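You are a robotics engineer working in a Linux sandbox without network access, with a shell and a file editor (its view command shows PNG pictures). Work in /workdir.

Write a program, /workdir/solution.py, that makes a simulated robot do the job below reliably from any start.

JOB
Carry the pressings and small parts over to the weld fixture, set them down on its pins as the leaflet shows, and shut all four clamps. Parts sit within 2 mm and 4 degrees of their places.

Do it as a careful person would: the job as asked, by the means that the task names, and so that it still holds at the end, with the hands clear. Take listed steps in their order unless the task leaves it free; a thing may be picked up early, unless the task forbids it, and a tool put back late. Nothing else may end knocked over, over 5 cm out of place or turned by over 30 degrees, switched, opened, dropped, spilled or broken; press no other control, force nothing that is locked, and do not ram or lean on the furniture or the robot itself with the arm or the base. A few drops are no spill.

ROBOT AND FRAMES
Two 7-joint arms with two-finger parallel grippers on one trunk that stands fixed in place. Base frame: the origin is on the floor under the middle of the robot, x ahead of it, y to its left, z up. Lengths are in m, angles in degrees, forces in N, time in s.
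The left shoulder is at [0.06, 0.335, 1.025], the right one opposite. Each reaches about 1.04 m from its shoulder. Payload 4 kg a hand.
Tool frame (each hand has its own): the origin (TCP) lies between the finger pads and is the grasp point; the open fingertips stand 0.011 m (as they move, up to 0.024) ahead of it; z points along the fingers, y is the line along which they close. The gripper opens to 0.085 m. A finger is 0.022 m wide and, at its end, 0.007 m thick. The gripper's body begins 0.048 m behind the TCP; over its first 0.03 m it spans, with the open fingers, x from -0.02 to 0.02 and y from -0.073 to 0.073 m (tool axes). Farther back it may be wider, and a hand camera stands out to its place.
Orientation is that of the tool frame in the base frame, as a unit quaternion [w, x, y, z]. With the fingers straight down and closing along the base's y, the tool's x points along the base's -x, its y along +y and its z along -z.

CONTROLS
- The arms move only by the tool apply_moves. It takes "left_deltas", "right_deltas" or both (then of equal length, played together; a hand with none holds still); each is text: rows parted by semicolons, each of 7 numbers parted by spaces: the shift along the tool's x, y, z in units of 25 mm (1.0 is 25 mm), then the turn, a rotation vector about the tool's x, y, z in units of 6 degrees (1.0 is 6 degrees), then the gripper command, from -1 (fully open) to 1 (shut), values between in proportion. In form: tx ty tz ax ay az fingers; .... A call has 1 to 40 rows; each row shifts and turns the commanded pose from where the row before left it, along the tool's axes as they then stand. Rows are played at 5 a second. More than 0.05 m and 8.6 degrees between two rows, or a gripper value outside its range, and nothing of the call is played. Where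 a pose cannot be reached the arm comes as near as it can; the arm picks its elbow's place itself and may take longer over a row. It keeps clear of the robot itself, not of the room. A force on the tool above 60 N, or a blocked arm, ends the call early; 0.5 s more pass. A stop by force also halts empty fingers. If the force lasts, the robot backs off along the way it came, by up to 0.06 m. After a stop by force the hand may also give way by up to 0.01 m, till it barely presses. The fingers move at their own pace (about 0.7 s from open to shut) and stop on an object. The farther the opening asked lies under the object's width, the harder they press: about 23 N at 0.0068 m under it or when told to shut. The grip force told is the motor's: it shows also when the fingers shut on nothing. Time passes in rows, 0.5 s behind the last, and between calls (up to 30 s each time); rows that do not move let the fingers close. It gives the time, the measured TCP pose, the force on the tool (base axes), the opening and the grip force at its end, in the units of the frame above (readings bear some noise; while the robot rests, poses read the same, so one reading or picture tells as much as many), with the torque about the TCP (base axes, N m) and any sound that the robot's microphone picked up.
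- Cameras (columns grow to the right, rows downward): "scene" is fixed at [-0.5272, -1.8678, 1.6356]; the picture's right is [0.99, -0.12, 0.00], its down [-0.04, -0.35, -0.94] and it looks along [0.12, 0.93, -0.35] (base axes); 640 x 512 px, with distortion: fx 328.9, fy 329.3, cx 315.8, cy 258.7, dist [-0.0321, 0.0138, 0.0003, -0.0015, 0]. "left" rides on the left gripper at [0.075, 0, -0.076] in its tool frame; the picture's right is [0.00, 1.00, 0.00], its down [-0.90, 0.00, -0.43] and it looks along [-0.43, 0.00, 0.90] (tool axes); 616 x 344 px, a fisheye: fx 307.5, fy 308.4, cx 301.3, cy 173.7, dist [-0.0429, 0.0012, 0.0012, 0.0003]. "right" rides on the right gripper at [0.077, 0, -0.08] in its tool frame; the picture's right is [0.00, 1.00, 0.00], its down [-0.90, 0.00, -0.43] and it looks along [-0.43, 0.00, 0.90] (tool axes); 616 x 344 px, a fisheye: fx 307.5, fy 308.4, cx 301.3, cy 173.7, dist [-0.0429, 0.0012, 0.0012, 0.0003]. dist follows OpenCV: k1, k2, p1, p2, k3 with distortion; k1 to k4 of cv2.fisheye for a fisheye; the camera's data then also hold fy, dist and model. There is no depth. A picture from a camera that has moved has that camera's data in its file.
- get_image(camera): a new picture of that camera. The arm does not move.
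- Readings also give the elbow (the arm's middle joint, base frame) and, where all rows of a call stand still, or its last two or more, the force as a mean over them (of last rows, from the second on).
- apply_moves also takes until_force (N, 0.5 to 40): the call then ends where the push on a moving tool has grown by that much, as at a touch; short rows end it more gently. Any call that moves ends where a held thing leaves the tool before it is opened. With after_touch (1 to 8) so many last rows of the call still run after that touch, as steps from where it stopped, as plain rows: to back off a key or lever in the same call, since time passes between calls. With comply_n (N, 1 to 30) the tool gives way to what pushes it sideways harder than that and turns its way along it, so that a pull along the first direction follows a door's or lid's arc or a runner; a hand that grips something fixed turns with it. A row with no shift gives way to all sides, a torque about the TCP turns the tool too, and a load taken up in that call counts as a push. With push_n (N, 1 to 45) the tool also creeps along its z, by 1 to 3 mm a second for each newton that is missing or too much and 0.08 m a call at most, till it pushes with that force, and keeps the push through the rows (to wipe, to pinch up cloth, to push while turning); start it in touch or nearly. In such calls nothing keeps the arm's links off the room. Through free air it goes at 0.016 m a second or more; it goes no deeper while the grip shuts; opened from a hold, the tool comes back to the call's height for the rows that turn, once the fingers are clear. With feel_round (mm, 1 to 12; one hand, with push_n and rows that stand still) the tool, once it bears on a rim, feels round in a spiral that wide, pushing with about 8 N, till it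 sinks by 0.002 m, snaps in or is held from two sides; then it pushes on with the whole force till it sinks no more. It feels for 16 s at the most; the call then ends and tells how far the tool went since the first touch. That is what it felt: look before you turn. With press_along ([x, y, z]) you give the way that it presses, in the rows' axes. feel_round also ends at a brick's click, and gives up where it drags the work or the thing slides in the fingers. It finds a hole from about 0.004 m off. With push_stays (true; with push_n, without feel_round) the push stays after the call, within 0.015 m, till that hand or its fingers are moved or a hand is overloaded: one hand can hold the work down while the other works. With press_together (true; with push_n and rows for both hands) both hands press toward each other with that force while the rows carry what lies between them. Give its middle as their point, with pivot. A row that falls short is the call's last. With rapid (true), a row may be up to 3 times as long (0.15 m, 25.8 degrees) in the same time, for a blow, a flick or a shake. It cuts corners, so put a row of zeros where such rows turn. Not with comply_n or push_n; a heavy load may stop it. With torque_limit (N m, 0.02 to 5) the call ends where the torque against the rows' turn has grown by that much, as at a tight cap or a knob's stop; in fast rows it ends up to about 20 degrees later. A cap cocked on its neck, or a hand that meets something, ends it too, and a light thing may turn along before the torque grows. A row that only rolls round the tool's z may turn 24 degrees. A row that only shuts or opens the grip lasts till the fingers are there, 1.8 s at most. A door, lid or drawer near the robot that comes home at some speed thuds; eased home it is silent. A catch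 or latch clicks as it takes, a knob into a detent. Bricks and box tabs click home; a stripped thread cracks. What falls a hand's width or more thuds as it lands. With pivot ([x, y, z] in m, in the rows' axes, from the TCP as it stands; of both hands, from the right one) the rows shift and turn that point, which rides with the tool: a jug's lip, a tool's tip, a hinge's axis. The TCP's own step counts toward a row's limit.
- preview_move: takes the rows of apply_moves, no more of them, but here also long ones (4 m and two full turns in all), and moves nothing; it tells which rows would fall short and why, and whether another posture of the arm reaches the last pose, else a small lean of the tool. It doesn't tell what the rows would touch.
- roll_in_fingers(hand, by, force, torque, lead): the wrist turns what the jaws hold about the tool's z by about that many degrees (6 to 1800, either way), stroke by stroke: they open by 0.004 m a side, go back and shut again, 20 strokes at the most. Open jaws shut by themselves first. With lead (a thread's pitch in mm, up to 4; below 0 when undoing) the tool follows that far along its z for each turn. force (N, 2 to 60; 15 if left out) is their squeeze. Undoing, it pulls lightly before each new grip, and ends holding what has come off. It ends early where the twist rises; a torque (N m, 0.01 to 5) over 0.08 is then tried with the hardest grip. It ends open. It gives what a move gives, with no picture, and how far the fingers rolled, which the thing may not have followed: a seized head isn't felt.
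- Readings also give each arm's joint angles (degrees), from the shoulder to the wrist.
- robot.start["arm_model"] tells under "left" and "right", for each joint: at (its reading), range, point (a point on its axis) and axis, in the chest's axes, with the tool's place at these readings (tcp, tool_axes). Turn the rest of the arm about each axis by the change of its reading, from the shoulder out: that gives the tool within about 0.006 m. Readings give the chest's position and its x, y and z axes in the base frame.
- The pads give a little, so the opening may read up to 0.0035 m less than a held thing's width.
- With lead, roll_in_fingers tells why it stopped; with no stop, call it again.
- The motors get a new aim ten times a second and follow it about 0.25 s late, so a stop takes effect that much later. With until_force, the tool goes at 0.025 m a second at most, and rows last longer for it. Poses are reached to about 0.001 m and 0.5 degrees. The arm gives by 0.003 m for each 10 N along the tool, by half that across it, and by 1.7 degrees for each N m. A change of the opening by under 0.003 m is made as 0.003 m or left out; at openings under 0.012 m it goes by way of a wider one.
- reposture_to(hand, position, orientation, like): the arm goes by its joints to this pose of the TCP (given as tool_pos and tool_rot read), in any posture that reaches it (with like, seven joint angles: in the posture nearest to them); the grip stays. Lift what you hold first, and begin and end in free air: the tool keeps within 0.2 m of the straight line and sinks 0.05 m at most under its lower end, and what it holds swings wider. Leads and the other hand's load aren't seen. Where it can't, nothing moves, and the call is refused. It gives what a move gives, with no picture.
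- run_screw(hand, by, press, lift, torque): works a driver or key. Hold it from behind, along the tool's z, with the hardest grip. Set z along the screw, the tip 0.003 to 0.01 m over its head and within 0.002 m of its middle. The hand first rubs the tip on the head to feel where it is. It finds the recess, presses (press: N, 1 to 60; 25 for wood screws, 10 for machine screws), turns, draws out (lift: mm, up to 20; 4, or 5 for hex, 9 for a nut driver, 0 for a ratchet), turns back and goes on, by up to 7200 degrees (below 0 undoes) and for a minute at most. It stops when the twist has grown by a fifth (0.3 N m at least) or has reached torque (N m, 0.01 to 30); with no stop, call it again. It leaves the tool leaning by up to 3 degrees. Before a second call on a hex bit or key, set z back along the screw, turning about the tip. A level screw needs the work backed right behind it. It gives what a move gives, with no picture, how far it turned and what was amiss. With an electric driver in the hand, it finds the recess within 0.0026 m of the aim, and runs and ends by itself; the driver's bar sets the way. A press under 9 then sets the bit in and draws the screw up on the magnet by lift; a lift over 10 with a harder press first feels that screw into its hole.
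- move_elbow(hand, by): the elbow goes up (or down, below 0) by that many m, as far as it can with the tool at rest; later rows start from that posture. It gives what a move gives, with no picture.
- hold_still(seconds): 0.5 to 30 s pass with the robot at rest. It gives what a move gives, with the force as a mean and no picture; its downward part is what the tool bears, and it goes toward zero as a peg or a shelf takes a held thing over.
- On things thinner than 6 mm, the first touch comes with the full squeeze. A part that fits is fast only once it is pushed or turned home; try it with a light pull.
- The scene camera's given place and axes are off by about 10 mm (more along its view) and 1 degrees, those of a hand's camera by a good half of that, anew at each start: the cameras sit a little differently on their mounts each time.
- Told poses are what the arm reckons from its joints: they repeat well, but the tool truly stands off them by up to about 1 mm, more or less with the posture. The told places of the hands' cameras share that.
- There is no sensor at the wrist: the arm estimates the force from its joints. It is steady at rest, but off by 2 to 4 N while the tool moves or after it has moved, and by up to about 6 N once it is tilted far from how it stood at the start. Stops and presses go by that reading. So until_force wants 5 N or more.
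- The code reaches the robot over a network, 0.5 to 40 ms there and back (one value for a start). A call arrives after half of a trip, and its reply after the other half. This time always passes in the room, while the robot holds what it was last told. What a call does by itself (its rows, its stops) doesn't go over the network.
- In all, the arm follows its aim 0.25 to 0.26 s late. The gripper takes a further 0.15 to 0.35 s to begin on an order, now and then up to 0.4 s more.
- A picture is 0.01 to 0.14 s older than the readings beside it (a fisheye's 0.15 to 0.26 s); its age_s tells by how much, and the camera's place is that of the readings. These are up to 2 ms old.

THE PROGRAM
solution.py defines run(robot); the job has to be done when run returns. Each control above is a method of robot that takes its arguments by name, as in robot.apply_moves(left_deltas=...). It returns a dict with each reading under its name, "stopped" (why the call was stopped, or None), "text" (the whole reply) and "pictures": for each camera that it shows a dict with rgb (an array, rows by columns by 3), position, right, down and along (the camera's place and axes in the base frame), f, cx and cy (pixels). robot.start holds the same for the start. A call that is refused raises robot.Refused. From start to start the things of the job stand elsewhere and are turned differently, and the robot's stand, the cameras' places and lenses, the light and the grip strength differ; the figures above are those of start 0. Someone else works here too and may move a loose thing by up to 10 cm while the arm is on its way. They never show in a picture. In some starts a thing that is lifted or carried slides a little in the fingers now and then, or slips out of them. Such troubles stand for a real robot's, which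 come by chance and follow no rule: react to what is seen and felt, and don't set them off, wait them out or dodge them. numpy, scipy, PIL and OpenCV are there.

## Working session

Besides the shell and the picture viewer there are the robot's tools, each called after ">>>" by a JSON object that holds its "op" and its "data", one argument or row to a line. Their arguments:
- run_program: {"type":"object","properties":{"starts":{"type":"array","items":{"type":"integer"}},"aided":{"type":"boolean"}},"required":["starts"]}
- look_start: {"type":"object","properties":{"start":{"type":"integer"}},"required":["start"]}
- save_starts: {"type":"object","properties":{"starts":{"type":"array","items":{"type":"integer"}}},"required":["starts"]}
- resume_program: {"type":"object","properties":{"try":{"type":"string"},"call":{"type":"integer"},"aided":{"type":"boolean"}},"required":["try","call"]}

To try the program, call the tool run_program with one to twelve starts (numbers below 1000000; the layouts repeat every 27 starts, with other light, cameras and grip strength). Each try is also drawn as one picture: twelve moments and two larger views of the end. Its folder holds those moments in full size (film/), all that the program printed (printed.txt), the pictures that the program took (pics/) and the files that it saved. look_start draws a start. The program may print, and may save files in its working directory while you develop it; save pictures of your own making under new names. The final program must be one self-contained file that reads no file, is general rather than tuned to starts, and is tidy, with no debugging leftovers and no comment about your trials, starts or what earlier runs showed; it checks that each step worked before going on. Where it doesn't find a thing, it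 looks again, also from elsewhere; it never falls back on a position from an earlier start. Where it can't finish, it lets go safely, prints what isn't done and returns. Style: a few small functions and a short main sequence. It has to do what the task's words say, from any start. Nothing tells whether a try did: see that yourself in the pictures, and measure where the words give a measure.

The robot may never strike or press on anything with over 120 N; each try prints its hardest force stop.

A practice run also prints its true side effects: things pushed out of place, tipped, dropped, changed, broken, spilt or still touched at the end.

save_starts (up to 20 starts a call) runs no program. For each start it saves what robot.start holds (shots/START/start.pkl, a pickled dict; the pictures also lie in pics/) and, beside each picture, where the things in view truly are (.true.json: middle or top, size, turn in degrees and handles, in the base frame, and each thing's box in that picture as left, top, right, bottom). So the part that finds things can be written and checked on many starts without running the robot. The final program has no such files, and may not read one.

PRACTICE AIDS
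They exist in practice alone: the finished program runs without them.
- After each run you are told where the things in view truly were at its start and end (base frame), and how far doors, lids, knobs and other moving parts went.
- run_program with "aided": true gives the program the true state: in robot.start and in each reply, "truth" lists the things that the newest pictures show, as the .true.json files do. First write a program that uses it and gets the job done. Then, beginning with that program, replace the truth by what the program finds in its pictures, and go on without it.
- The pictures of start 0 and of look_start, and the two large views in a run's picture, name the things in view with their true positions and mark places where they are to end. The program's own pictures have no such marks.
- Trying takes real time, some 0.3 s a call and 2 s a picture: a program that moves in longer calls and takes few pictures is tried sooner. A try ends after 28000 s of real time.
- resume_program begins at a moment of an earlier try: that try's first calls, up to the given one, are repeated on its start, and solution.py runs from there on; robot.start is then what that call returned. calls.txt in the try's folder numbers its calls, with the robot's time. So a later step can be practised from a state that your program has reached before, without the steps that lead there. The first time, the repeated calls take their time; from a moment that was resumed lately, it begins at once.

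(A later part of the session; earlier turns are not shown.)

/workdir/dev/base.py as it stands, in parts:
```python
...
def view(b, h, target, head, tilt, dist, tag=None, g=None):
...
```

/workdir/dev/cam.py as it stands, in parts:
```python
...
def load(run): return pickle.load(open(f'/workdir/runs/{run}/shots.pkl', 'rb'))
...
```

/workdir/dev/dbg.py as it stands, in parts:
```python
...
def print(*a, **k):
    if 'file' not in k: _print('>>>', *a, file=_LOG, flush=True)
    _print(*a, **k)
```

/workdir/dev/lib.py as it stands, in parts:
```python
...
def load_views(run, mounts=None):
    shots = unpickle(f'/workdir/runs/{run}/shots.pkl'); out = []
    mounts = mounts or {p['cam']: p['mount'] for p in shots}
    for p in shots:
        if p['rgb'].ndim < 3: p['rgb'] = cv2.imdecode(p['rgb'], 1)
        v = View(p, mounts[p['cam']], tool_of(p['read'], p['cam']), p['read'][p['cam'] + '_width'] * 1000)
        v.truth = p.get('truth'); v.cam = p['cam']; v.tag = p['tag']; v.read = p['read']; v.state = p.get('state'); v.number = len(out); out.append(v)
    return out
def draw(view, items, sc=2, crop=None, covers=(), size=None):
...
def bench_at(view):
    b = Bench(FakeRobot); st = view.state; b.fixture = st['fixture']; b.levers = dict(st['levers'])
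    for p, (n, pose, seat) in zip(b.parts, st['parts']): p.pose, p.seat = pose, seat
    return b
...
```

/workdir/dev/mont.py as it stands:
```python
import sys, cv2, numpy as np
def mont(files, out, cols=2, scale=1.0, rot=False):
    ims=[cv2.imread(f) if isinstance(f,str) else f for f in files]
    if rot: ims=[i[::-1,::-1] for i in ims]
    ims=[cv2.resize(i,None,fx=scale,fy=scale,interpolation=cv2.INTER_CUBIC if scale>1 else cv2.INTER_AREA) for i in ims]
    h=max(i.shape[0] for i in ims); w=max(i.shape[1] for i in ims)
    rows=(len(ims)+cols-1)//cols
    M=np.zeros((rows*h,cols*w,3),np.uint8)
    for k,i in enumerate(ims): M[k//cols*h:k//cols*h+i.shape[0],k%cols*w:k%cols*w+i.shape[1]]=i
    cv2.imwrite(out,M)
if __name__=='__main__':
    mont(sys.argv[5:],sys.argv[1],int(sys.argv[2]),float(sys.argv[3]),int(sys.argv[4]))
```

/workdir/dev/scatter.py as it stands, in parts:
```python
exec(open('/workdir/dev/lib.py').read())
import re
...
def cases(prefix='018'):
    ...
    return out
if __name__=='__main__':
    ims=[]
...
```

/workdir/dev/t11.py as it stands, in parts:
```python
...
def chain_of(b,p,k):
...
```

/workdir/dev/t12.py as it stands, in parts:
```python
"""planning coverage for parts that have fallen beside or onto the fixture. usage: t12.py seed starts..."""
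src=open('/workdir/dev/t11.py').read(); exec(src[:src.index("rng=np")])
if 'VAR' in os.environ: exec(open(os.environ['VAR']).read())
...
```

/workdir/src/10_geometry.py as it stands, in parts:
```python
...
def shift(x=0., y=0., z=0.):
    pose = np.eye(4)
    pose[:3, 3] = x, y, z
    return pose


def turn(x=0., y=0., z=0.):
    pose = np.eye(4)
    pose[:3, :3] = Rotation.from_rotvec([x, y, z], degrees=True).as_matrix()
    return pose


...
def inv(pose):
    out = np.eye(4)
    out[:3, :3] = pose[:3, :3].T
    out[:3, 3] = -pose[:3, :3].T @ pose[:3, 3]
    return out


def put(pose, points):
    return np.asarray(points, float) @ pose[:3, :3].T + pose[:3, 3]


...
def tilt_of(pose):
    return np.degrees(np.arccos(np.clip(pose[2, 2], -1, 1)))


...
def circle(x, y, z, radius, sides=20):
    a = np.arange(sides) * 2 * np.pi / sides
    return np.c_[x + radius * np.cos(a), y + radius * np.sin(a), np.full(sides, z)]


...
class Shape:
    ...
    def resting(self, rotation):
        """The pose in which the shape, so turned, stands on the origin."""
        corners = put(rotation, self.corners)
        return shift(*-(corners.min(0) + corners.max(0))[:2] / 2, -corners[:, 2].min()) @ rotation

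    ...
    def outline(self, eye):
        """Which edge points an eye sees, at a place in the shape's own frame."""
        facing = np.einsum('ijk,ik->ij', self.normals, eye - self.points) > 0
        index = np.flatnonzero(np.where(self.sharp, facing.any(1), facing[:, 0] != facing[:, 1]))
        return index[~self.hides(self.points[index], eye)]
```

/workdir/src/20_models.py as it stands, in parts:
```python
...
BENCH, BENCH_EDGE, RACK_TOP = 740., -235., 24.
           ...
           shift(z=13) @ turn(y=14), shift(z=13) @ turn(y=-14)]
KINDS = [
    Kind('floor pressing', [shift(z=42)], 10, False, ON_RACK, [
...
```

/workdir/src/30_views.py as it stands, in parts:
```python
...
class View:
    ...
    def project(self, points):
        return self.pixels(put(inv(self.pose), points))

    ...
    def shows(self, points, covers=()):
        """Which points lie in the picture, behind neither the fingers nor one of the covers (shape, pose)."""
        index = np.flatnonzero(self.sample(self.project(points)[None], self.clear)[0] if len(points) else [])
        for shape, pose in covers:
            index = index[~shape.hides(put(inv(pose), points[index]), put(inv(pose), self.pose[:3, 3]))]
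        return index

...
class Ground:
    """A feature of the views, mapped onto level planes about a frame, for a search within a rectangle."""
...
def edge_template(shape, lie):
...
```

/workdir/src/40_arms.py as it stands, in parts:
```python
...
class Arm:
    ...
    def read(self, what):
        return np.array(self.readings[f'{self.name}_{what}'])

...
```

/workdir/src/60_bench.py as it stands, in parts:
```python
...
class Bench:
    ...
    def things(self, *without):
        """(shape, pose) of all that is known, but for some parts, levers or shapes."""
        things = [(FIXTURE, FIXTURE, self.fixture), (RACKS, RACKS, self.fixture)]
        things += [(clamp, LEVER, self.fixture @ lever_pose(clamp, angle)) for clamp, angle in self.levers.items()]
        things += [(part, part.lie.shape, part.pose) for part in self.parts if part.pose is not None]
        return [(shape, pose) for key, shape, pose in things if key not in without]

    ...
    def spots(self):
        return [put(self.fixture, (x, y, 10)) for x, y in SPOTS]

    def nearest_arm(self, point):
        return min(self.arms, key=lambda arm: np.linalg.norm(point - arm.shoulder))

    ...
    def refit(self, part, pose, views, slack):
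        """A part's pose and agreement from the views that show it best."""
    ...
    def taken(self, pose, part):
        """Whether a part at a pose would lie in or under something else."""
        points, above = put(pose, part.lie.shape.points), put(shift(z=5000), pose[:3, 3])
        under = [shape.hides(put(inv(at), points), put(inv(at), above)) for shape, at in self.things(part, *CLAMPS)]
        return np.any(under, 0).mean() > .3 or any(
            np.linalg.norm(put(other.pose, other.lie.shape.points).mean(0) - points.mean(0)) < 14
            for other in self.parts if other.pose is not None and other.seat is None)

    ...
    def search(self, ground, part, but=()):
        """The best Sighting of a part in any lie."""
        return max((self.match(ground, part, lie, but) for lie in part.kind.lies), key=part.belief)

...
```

View /tmp/m.png

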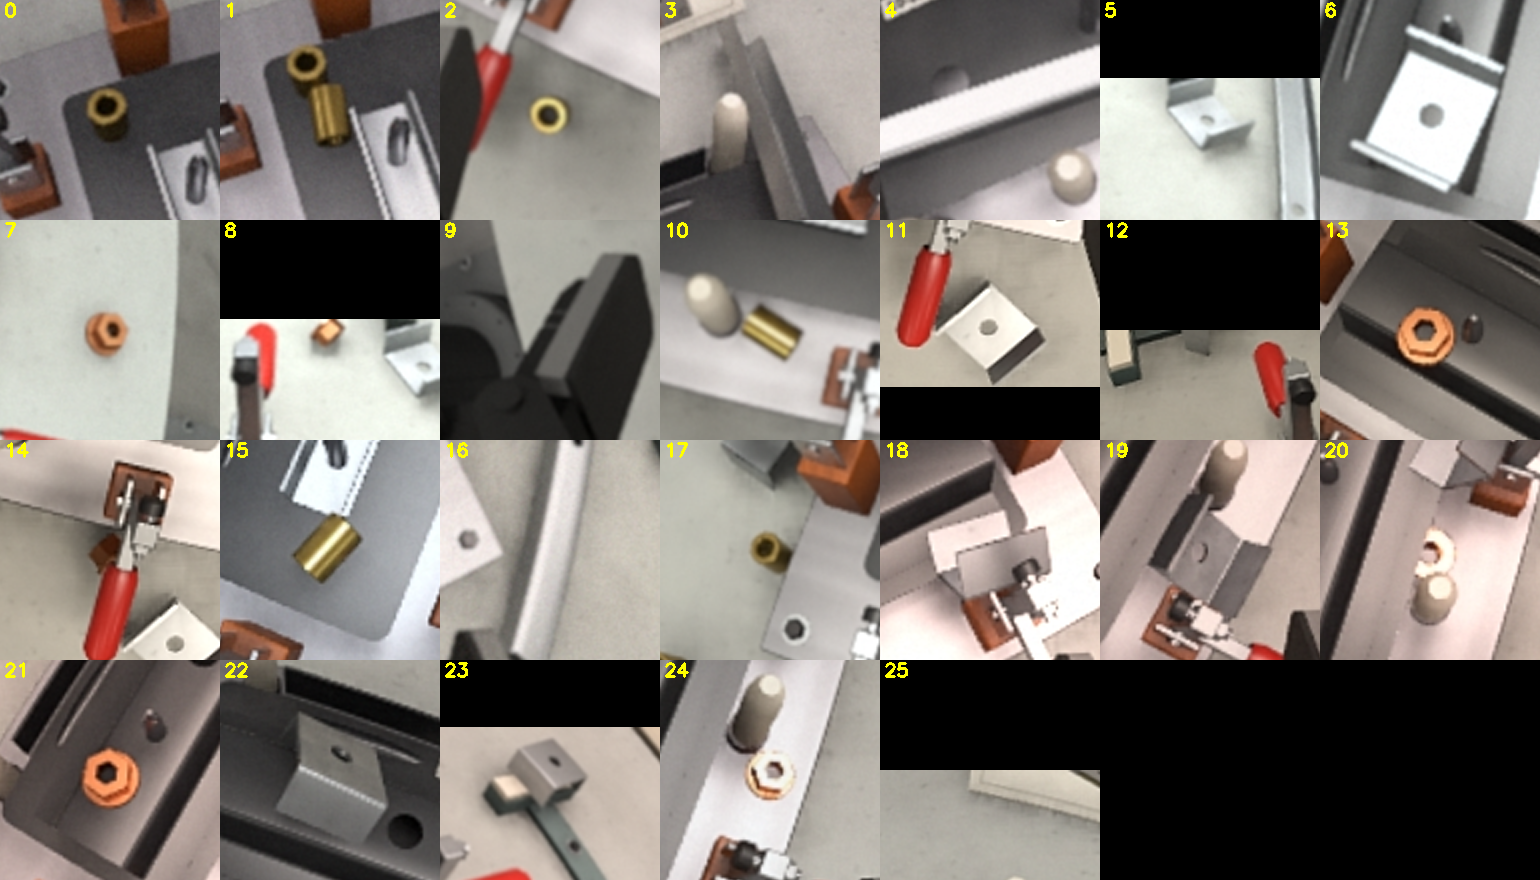

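```bash
cd /workdir && cat > /tmp/prep.py <<'E'
src=open('/workdir/dev/scatter.py').read(); exec(src[:src.index("if __name__")])
out=[]
for k,(run,name,over,views,t) in enumerate(cases()):
    out.append((k,run,name,[v.number for v in views],np.array(t['centre'])*1000,t['tilt']))
pickle.dump(out,open('/workdir/dev/scatter018.pkl','wb'))
E
python3 /tmp/prep.py; cat > dev/t13.py <<'E'
"""search for parts dropped over the fixture. usage: t13.py mask cases..."""
exec(open('/workdir/dev/lib.py').read())
CASES=pickle.load(open('/workdir/dev/scatter018.pkl','rb')); MASK=float(sys.argv[1])
def masked(b,view):
    v=copy(view); v.clear=view.clear.copy(); things=b.things()
    for shape,pose in things:
        P=put(pose,shape.points[shape.outline(put(inv(pose),view.pose[:3,3]))])
        P=P[view.shows(P,[t for t in things if t[1] is not pose])] if len(P) else P
        for u in view.project(P): cv2.circle(v.clear,tuple(u.round().astype(int)),int(MASK),0,-1)
    return v
cache={}
for k,run,name,ns,c,tilt in CASES:
    if sys.argv[2:] and str(k) not in sys.argv[2:]: continue
    if run not in cache: cache={run:load_views(run)}
    views=[cache[run][n] for n in ns]; b=bench_at(views[0]); F=b.fixture; l=put(inv(F),c)
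    if not(-150<l[0]<130 and abs(l[1])<240): continue
    part=[p for p in b.parts if p.kind.name==name and p.pose is None][-1]
    if MASK: views=[masked(b,v) for v in views]
    g=Ground(views,edge_directions,F@shift(x=-10),(140,240),2,170); t0=time.time(); res=[]
    others=[x[4] for x in CASES if x[1]==run and x[0]<k]
    for li,lie in enumerate(part.kind.lies):
        part.lie=lie; size=np.ptp(lie.shape.corners,axis=0).max()
        for z in (0,16,44,74):
            rest=shift(z=z)
            for score,guess in g.search(edge_template(lie.shape,rest),np.arange(0,lie.period,min(15,600/size)),6,15):
                if b.taken(guess@rest,part): continue
                pose,ag=b.refit(part,guess@rest,views,(5,5,0,0,0,5)); m=put(pose,lie.shape.corners.mean(0))
                if ag==ag and not any(np.linalg.norm(m-o)<16 for o in others): res.append(((score+ag)/2,score,ag,li,z,put(inv(F),m).round(),np.linalg.norm(m-c)<(16 if size<100 else 30)))
    res.sort(key=lambda r:-r[0]); T=[r for r in res if r[-1]][:1]; G=[r for r in res if not r[-1]][:1]
    f=lambda r:'%.2f (%.2f %.2f) L%d z%d %s'%r[:-1]
    print(k,name[-7:],l.round(),'t',tilt,'| true',*map(f,T),'| ghost',*map(f,G),'%.0fs'%(time.time()-t0),flush=True)
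E
(timeout 570 python3 dev/t13.py 0 > /tmp/a.txt 2>&1 &); timeout 570 python3 dev/t13.py 2; sleep 8; echo; cat /tmp/a.txt
```

```text
0 sh tube [-27. 117.  57.] t 0 | true 0.81 (0.72 0.91) L0 z44 [-29. 116.  57.] | ghost 0.28 (0.40 0.17) L0 z74 [110. -83.  87.] 3s
1 sh tube [-24.  98.  52.] t 90 | true 0.63 (0.59 0.67) L1 z44 [-22.  97.  53.] | ghost 0.31 (0.40 0.21) L1 z74 [124. -75.  83.] 3s
2 sh tube [-131.   79.   13.] t 0 | true 0.83 (0.76 0.91) L0 z0 [-133.   79.   13.] | ghost 0.48 (0.43 0.53) L0 z16 [-130.   80.   29.] 3s
3 channel [  87. -156.   39.] t 45 | true 0.26 (0.33 0.20) L2 z16 [  82. -158.   26.] | ghost 0.35 (0.48 0.22) L1 z74 [ 35. -16.  89.] 9s
4 channel [-22. -15.  58.] t 86 | true 0.75 (0.70 0.80) L1 z44 [-24. -15.  59.] | ghost 0.39 (0.58 0.20) L1 z74 [-31. -18.  89.] 10s
6 bracket [ -1. 104.  84.] t 180 | true 0.54 (0.60 0.47) L1 z74 [ -2. 103.  82.] | ghost 0.37 (0.55 0.18) L2 z74 [-18. 108.  94.] 7s
10 sh tube [-64. -64.  25.] t 90 | true 0.68 (0.56 0.79) L1 z16 [-64. -65.  25.] | ghost 0.65 (0.44 0.87) L1 z44 [-146. -110.   53.] 2s
13 eld nut [-10.  86.  81.] t 0 | true 0.79 (0.65 0.92) L0 z74 [-12.  87.  77.] | ghost 0.29 (0.37 0.20) L2 z74 [  -5. -143.   86.] 5s
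14 eld nut [-116. -103.   11.] t 109 | true 0.45 (0.34 0.56) L2 z0 [-118. -105.   12.] | ghost 0.33 (0.29 0.36) L1 z44 [-103. -100.   54.] 5s
15 sh tube [-14. 110.  51.] t 90 | true 0.70 (0.53 0.87) L1 z44 [-14. 109.  53.] | ghost 0.90 (0.81 0.99) L0 z0 [-140.   54.   13.] 4s
16 channel [-111. -220.    9.] t 174 | true 0.56 (0.59 0.53) L2 z0 [-112. -222.   10.] | ghost 0.41 (0.51 0.31) L1 z16 [-109. -197.   31.] 13s
17 sh tube [-49. 203.  13.] t 0 | true 0.65 (0.66 0.64) L0 z0 [-49. 203.  13.] | ghost 0.41 (0.43 0.38) L0 z16 [-51. 196.  29.] 2s
18 bracket [ -54. -109.   68.] t 117 | true | ghost 0.29 (0.35 0.23) L2 z16 [-123. -108.   36.] 10s
19 bracket [-74.  70.  39.] t 143 | true 0.45 (0.43 0.47) L3 z16 [-70.  71.  39.] | ghost 0.47 (0.46 0.49) L0 z0 [-80.  71.  14.] 10s
20 eld nut [-53. -60.  22.] t 180 | true 0.42 (0.31 0.53) L1 z16 [-53. -58.  26.] | ghost 0.15 (0.28 0.02) L2 z74 [ -9. 232.  86.] 6s
21 eld nut [ 7. 97. 81.] t 0 | true 0.78 (0.63 0.93) L0 z74 [ 7. 99. 77.] | ghost 0.21 (0.34 0.09) L2 z44 [ -37. -100.   56.] 5s
22 bracket [13. 64. 77.] t 44 | true 0.26 (0.36 0.17) L1 z74 [ 1. 59. 82.] | ghost 0.30 (0.39 0.21) L0 z74 [ 3. 56. 88.] 9s
24 eld nut [-79.  51.  23.] t 0 | true 0.36 (0.45 0.28) L1 z16 [-80.  51.  26.] | ghost 0.18 (0.31 0.05) L2 z44 [42. 74. 56.] 5s

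0 sh tube [-27. 117.  57.] t 0 | true 0.81 (0.71 0.91) L0 z44 [-29. 116.  57.] | ghost 0.62 (0.49 0.75) L1 z44 [-149. -109.   53.] 3s
1 sh tube [-24.  98.  52.] t 90 | true 0.62 (0.59 0.65) L1 z44 [-22.  97.  53.] | ghost 0.62 (0.50 0.73) L1 z44 [-149. -109.   53.] 3s
2 sh tube [-131.   79.   13.] t 0 | true 0.83 (0.76 0.91) L0 z0 [-133.   79.   13.] | ghost 0.65 (0.47 0.83) L1 z44 [-149. -108.   53.] 3s
3 channel [  87. -156.   39.] t 45 | true 0.25 (0.33 0.17) L0 z16 [  95. -162.   22.] | ghost 0.52 (0.48 0.57) L1 z44 [52.  9. 59.] 10s
4 channel [-22. -15.  58.] t 86 | true 0.65 (0.70 0.59) L1 z44 [-22. -15.  59.] | ghost 0.64 (0.56 0.72) L1 z16 [67. -9. 31.] 11s
6 bracket [ -1. 104.  84.] t 180 | true 0.60 (0.69 0.51) L1 z74 [ -2. 103.  82.] | ghost 0.44 (0.54 0.34) L2 z74 [-18. 109.  94.] 9s
10 sh tube [-64. -64.  25.] t 90 | true 0.66 (0.55 0.77) L1 z16 [-64. -65.  25.] | ghost 0.68 (0.46 0.90) L1 z74 [  0. 231.  83.] 3s
13 eld nut [-10.  86.  81.] t 0 | true 0.80 (0.67 0.93) L0 z74 [-12.  87.  77.] | ghost 0.35 (0.36 0.34) L2 z74 [  -4. -143.   86.] 5s
14 eld nut [-116. -103.   11.] t 109 | true 0.37 (0.39 0.34) L1 z0 [-112. -101.   10.] | ghost 0.34 (0.36 0.31) L2 z74 [  -4. -149.   86.] 5s
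15 sh tube [-14. 110.  51.] t 90 | true 0.68 (0.54 0.82) L1 z44 [-13. 109.  53.] | ghost 0.90 (0.81 0.99) L0 z0 [-140.   54.   13.] 3s
16 channel [-111. -220.    9.] t 174 | true 0.57 (0.63 0.52) L2 z0 [-112. -222.   10.] | ghost 0.54 (0.42 0.67) L1 z44 [-88.  -1.  59.] 16s
17 sh tube [-49. 203.  13.] t 0 | true 0.65 (0.66 0.64) L0 z0 [-49. 203.  13.] | ghost 0.63 (0.47 0.79) L1 z44 [-150. -109.   53.] 2s
18 bracket [ -54. -109.   68.] t 117 | true 0.36 (0.42 0.30) L3 z44 [ -43. -107.   67.] | ghost 0.36 (0.42 0.29) L2 z44 [-78.  85.  64.] 10s
19 bracket [-74.  70.  39.] t 143 | true 0.44 (0.42 0.45) L3 z16 [-70.  71.  39.] | ghost 0.46 (0.49 0.43) L0 z0 [-81.  71.  14.] 13s
20 eld nut [-53. -60.  22.] t 180 | true | ghost 0.42 (0.36 0.49) L2 z44 [-41. 185.  56.] 7s
21 eld nut [ 7. 97. 81.] t 0 | true 0.81 (0.71 0.92) L0 z74 [ 7. 99. 77.] | ghost 0.38 (0.32 0.45) L1 z74 [   3. -239.   84.] 8s
22 bracket [13. 64. 77.] t 44 | true 0.28 (0.36 0.20) L1 z74 [ 3. 60. 82.] | ghost 0.37 (0.37 0.36) L0 z44 [-75. -74.  58.] 9s
24 eld nut [-79.  51.  23.] t 0 | true 0.37 (0.46 0.28) L1 z16 [-80.  51.  26.] | ghost 0.34 (0.36 0.32) L1 z16 [-96. 247.  26.] 5s
```

```bash
cd /workdir && cat > dev/t14.py <<'E'
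"""leaning search for parts dropped over the fixture. usage: t14.py cases..."""
src=open('/workdir/dev/t13.py').read().replace('MASK=float(sys.argv[1])','MASK=2'); exec(src[:src.index('cache={}')])
ims=[]
for k,run,name,ns,c,tilt in CASES:
    if str(k) not in sys.argv[1:]: continue
    V=load_views(run); views=[V[n] for n in ns]; b=bench_at(views[0]); F=b.fixture; l=put(inv(F),c)
    part=[p for p in b.parts if p.kind.name==name and p.pose is None][-1]
    views=[masked(b,v) for v in views]
    g=Ground(views,edge_directions,F@shift(x=-10),(130,200),2,170); t0=time.time(); res=[]; cands=[]
    others=[x[4] for x in CASES if x[1]==run and x[0]<k]
    for li,lie in enumerate(part.kind.lies):
        size=np.ptp(lie.shape.corners,axis=0).max()
        for t,n in ((20,6),(40,10)):
          for bear in np.arange(n)*360/n:
            R=lie.shape.resting(turn(*put(turn(z=bear),(t,0,0))))
            for z in (0,16,30,44,58):
                rest=shift(z=z)@R
                cands+=[(score,li,guess@rest) for score,guess in g.search(edge_template(lie.shape,rest),np.arange(0,lie.period,min(15,600/size)),2,15)]
    t1=time.time(); cands.sort(key=lambda c:-c[0]); n=0
    for rank,(score,li,guess) in enumerate(cands):
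        part.lie=lie=part.kind.lies[li]
        if any(np.linalg.norm(put(guess,lie.shape.corners.mean(0))-o)<35 for o in others) or b.taken(guess,part): continue
        n+=1
        if n>80: break
        pose,ag=b.refit(part,guess,views,(5,5,8,8,8,8)); m=put(pose,lie.shape.corners.mean(0))
        if ag==ag: res.append(((score+ag)/2,score,ag,li,n,tilt_of(pose),put(inv(F),m).round(),pose,np.linalg.norm(m-c)<(16 if size<100 else 30)))
    res.sort(key=lambda r:-r[0]); T=[r for r in res if r[-1]][:2]; G=[r for r in res if not r[-1]][:1]
    f=lambda r:'%.2f (%.2f %.2f) L%d rank %d t%.0f %s'%r[:-2]
    print(k,name[-7:],l.round(),'t',tilt,'| true',*map(f,T),'| ghost',*map(f,G),'%.0f+%.0fs'%(t1-t0,time.time()-t1),flush=True)
    for v in views[:3]: ims.append(draw(v,[(part.kind.lies[res[0][3]].shape,res[0][7])],3,(c,55)))
mont(ims,'/tmp/m%s.png'%sys.argv[1],3)
E
(timeout 570 python3 dev/t14.py 18 19 22 > /tmp/a.txt 2>&1 &); timeout 570 python3 dev/t14.py 3; sleep 100; cat /tmp/a.txt
```

```text
3 channel [  87. -156.   39.] t 45 | true | ghost 0.48 (0.76 0.20) L1 rank 9 t50 [  48. -136.  109.] 65+8s
18 bracket [ -54. -109.   68.] t 117 | true | ghost 0.52 (0.78 0.26) L2 rank 2 t27 [ 37. -52.  68.] 27+8s
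19 bracket [-74.  70.  39.] t 143 | true 0.50 (0.55 0.45) L3 rank 79 t23 [-62.  70.  33.] | ghost 0.50 (0.78 0.22) L2 rank 5 t41 [65. 62. 37.] 29+8s
22 bracket [13. 64. 77.] t 44 | true 0.42 (0.65 0.20) L3 rank 11 t43 [14. 70. 84.] 0.42 (0.64 0.19) L3 rank 14 t29 [ 4. 64. 83.] | ghost 0.49 (0.56 0.43) L3 rank 62 t32 [ 57. -53.  40.] 25+7s
```

```bash
cd /workdir && cat > /tmp/var2.py <<'E'
_p=pinches
def pinches(width, wide, low, top, bearings, at=(0, 0), cost=0., best=20, steepest=64):
    return _p(width,wide,low,top,bearings,at,cost,best,steepest)+_p(width,width+7,(low+min(top,low+12))/2,top,bearings,at,cost+6,best,steepest)
_s=open('/workdir/src/20_models.py').read(); exec(_s[_s.index('KINDS = ['):])
E
cat > dev/t15.py <<'E'
"""plans for the parts of run 018 where they were found"""
src=open('/workdir/dev/t11.py').read(); exec(src[:src.index("rng=np")])
if 'VAR' in os.environ: exec(open(os.environ['VAR']).read())
src=open('/workdir/dev/t13.py').read().replace('MASK=float(sys.argv[1])','MASK=2'); exec(src[src.index('CASES='):src.index('cache={}')])
for k,run,name,ns,c,tilt in CASES:
    LV={0:(0,44),1:(1,44),2:(0,0),4:(1,44),6:(1,74),10:(1,16),11:(1,0),13:(0,74),14:(2,0),15:(1,44),16:(2,0),17:(0,0),20:(1,16),21:(0,74),24:(0,16)}
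    if k not in LV: continue
    V=load_views(run); views=[V[n] for n in ns]; b=bench_at(views[0]); F=b.fixture
    b.arms=[arm for arm in b.arms if any(b.nearest_arm(spot) is arm for spot in b.spots())]
    part=[p for p in b.parts if p.kind.name==name and p.pose is None][-1]; part.lie=lie=part.kind.lies[LV[k][0]]
    g=Ground([masked(b,v) for v in views],edge_directions,shift(*c[:2],BENCH),(6,6),2,170); rest=shift(z=LV[k][1])
    s,guess=g.search(edge_template(lie.shape,rest),np.arange(0,lie.period,5),1,15)[0]; part.pose,ag=b.refit(part,guess@rest,g.views,(5,5,0,0,0,5))
    t=time.time(); print(k,name,put(inv(F),part.pose[:3,3]).round(),'%.2f %.2f'%(s,ag),*chain_of(b,part,0),'%.0fs'%(time.time()-t),flush=True)
E
(timeout 570 python3 dev/t15.py > /tmp/a.txt 2>&1; VAR=/tmp/var2.py timeout 400 python3 dev/t15.py > /tmp/b.txt 2>&1 ) & VAR=/tmp/var2.py timeout 570 python3 dev/t12.py 1 0 1 3 8 17 18 2 5; wait; paste /tmp/a.txt <(cut -d']' -f2 /tmp/b.txt | cut -d' ' -f4-)
```

```text
{'tube beside': [8, 8, 8], 'tube plate': [8, 3, 2], 'tube floor': [8, 8, 8], 'cket beside': [8, 7, 7], 'cket plate': [8, 7, 7], 'cket floor': [8, 7, 6], 'cket cross': [8, 8, 8], ' nut beside': [8, 7, 7], ' nut plate': [8, 3, 3], ' nut floor': [8, 8, 8], ' nut cross': [8, 8, 8]} [88 74 72] 181 s
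0 crush tube [-29. 116.  44.] 0.74 0.78 True ['L0:4'] 2s	True ['L0:4'
1 crush tube [-26.  97.  44.] 0.61 0.66 True ['L1:inf/11', 'L1:2', 'L0:1'] 4s	True ['L1:inf/11', 'L1:2', 'L0:1'
2 crush tube [-133.   79.   -0.] 0.77 0.90 True ['L0:3'] 2s	True ['L0:3'
4 channel [-22. -15.  43.] 0.71 0.82 True ['L1:2', 'L0:4'] 1s	True ['L1:2', 'L0:4'
6 seat bracket [ -1. 103.  73.] 0.62 0.51 True ['L1:inf/5', 'L1:1', 'L2:inf/1', 'L2:7', 'L0:4'] 3s	True ['L1:inf/5', 'L1:1', 'L2:inf/1', 'L2:7', 'L0:4'
10 crush tube [-64. -65.  16.] 0.56 0.79 False ['L1:inf/inf'] 1s	False ['L1:inf/inf'
11 seat bracket [-166. -155.    0.] 0.65 0.62 False ['L1:inf/inf'] 1s	True ['L1:inf/26', 'L1:1', 'L2:inf/1', 'L2:2', 'L0:6'
13 weld nut [-12.  87.  74.] 0.65 0.92 True ['L0:3'] 0s	True ['L0:3'
14 weld nut [-117. -103.    0.] 0.34 0.56 False ['L2:inf/inf'] 0s	False ['L2:inf/inf'
15 crush tube [-13. 109.  43.] 0.55 0.85 False ['L1:inf/inf'] 1s	True ['L1:inf/25', 'L1:1', 'L0:1'
16 channel [-112. -222.   -1.] 0.51 0.54 True ['L2:0', 'L1:0', 'L0:4'] 2s	True ['L2:0', 'L1:0', 'L0:4'
17 crush tube [-49. 203.  -0.] 0.66 0.64 True ['L0:5'] 4s	True ['L0:5'
20 weld nut [-53. -58.  16.] 0.33 0.52 False ['L1:inf/inf'] 2s	False ['L1:inf/inf'
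21 weld nut [ 7. 99. 74.] 0.62 0.92 True ['L0:2'] 0s	True ['L0:2'
24 weld nut [-80.  52.  16.] 0.47 0.24 True ['L0:inf/17', 'L0:0'] 1s	True ['L0:inf/17', 'L0:0'
```

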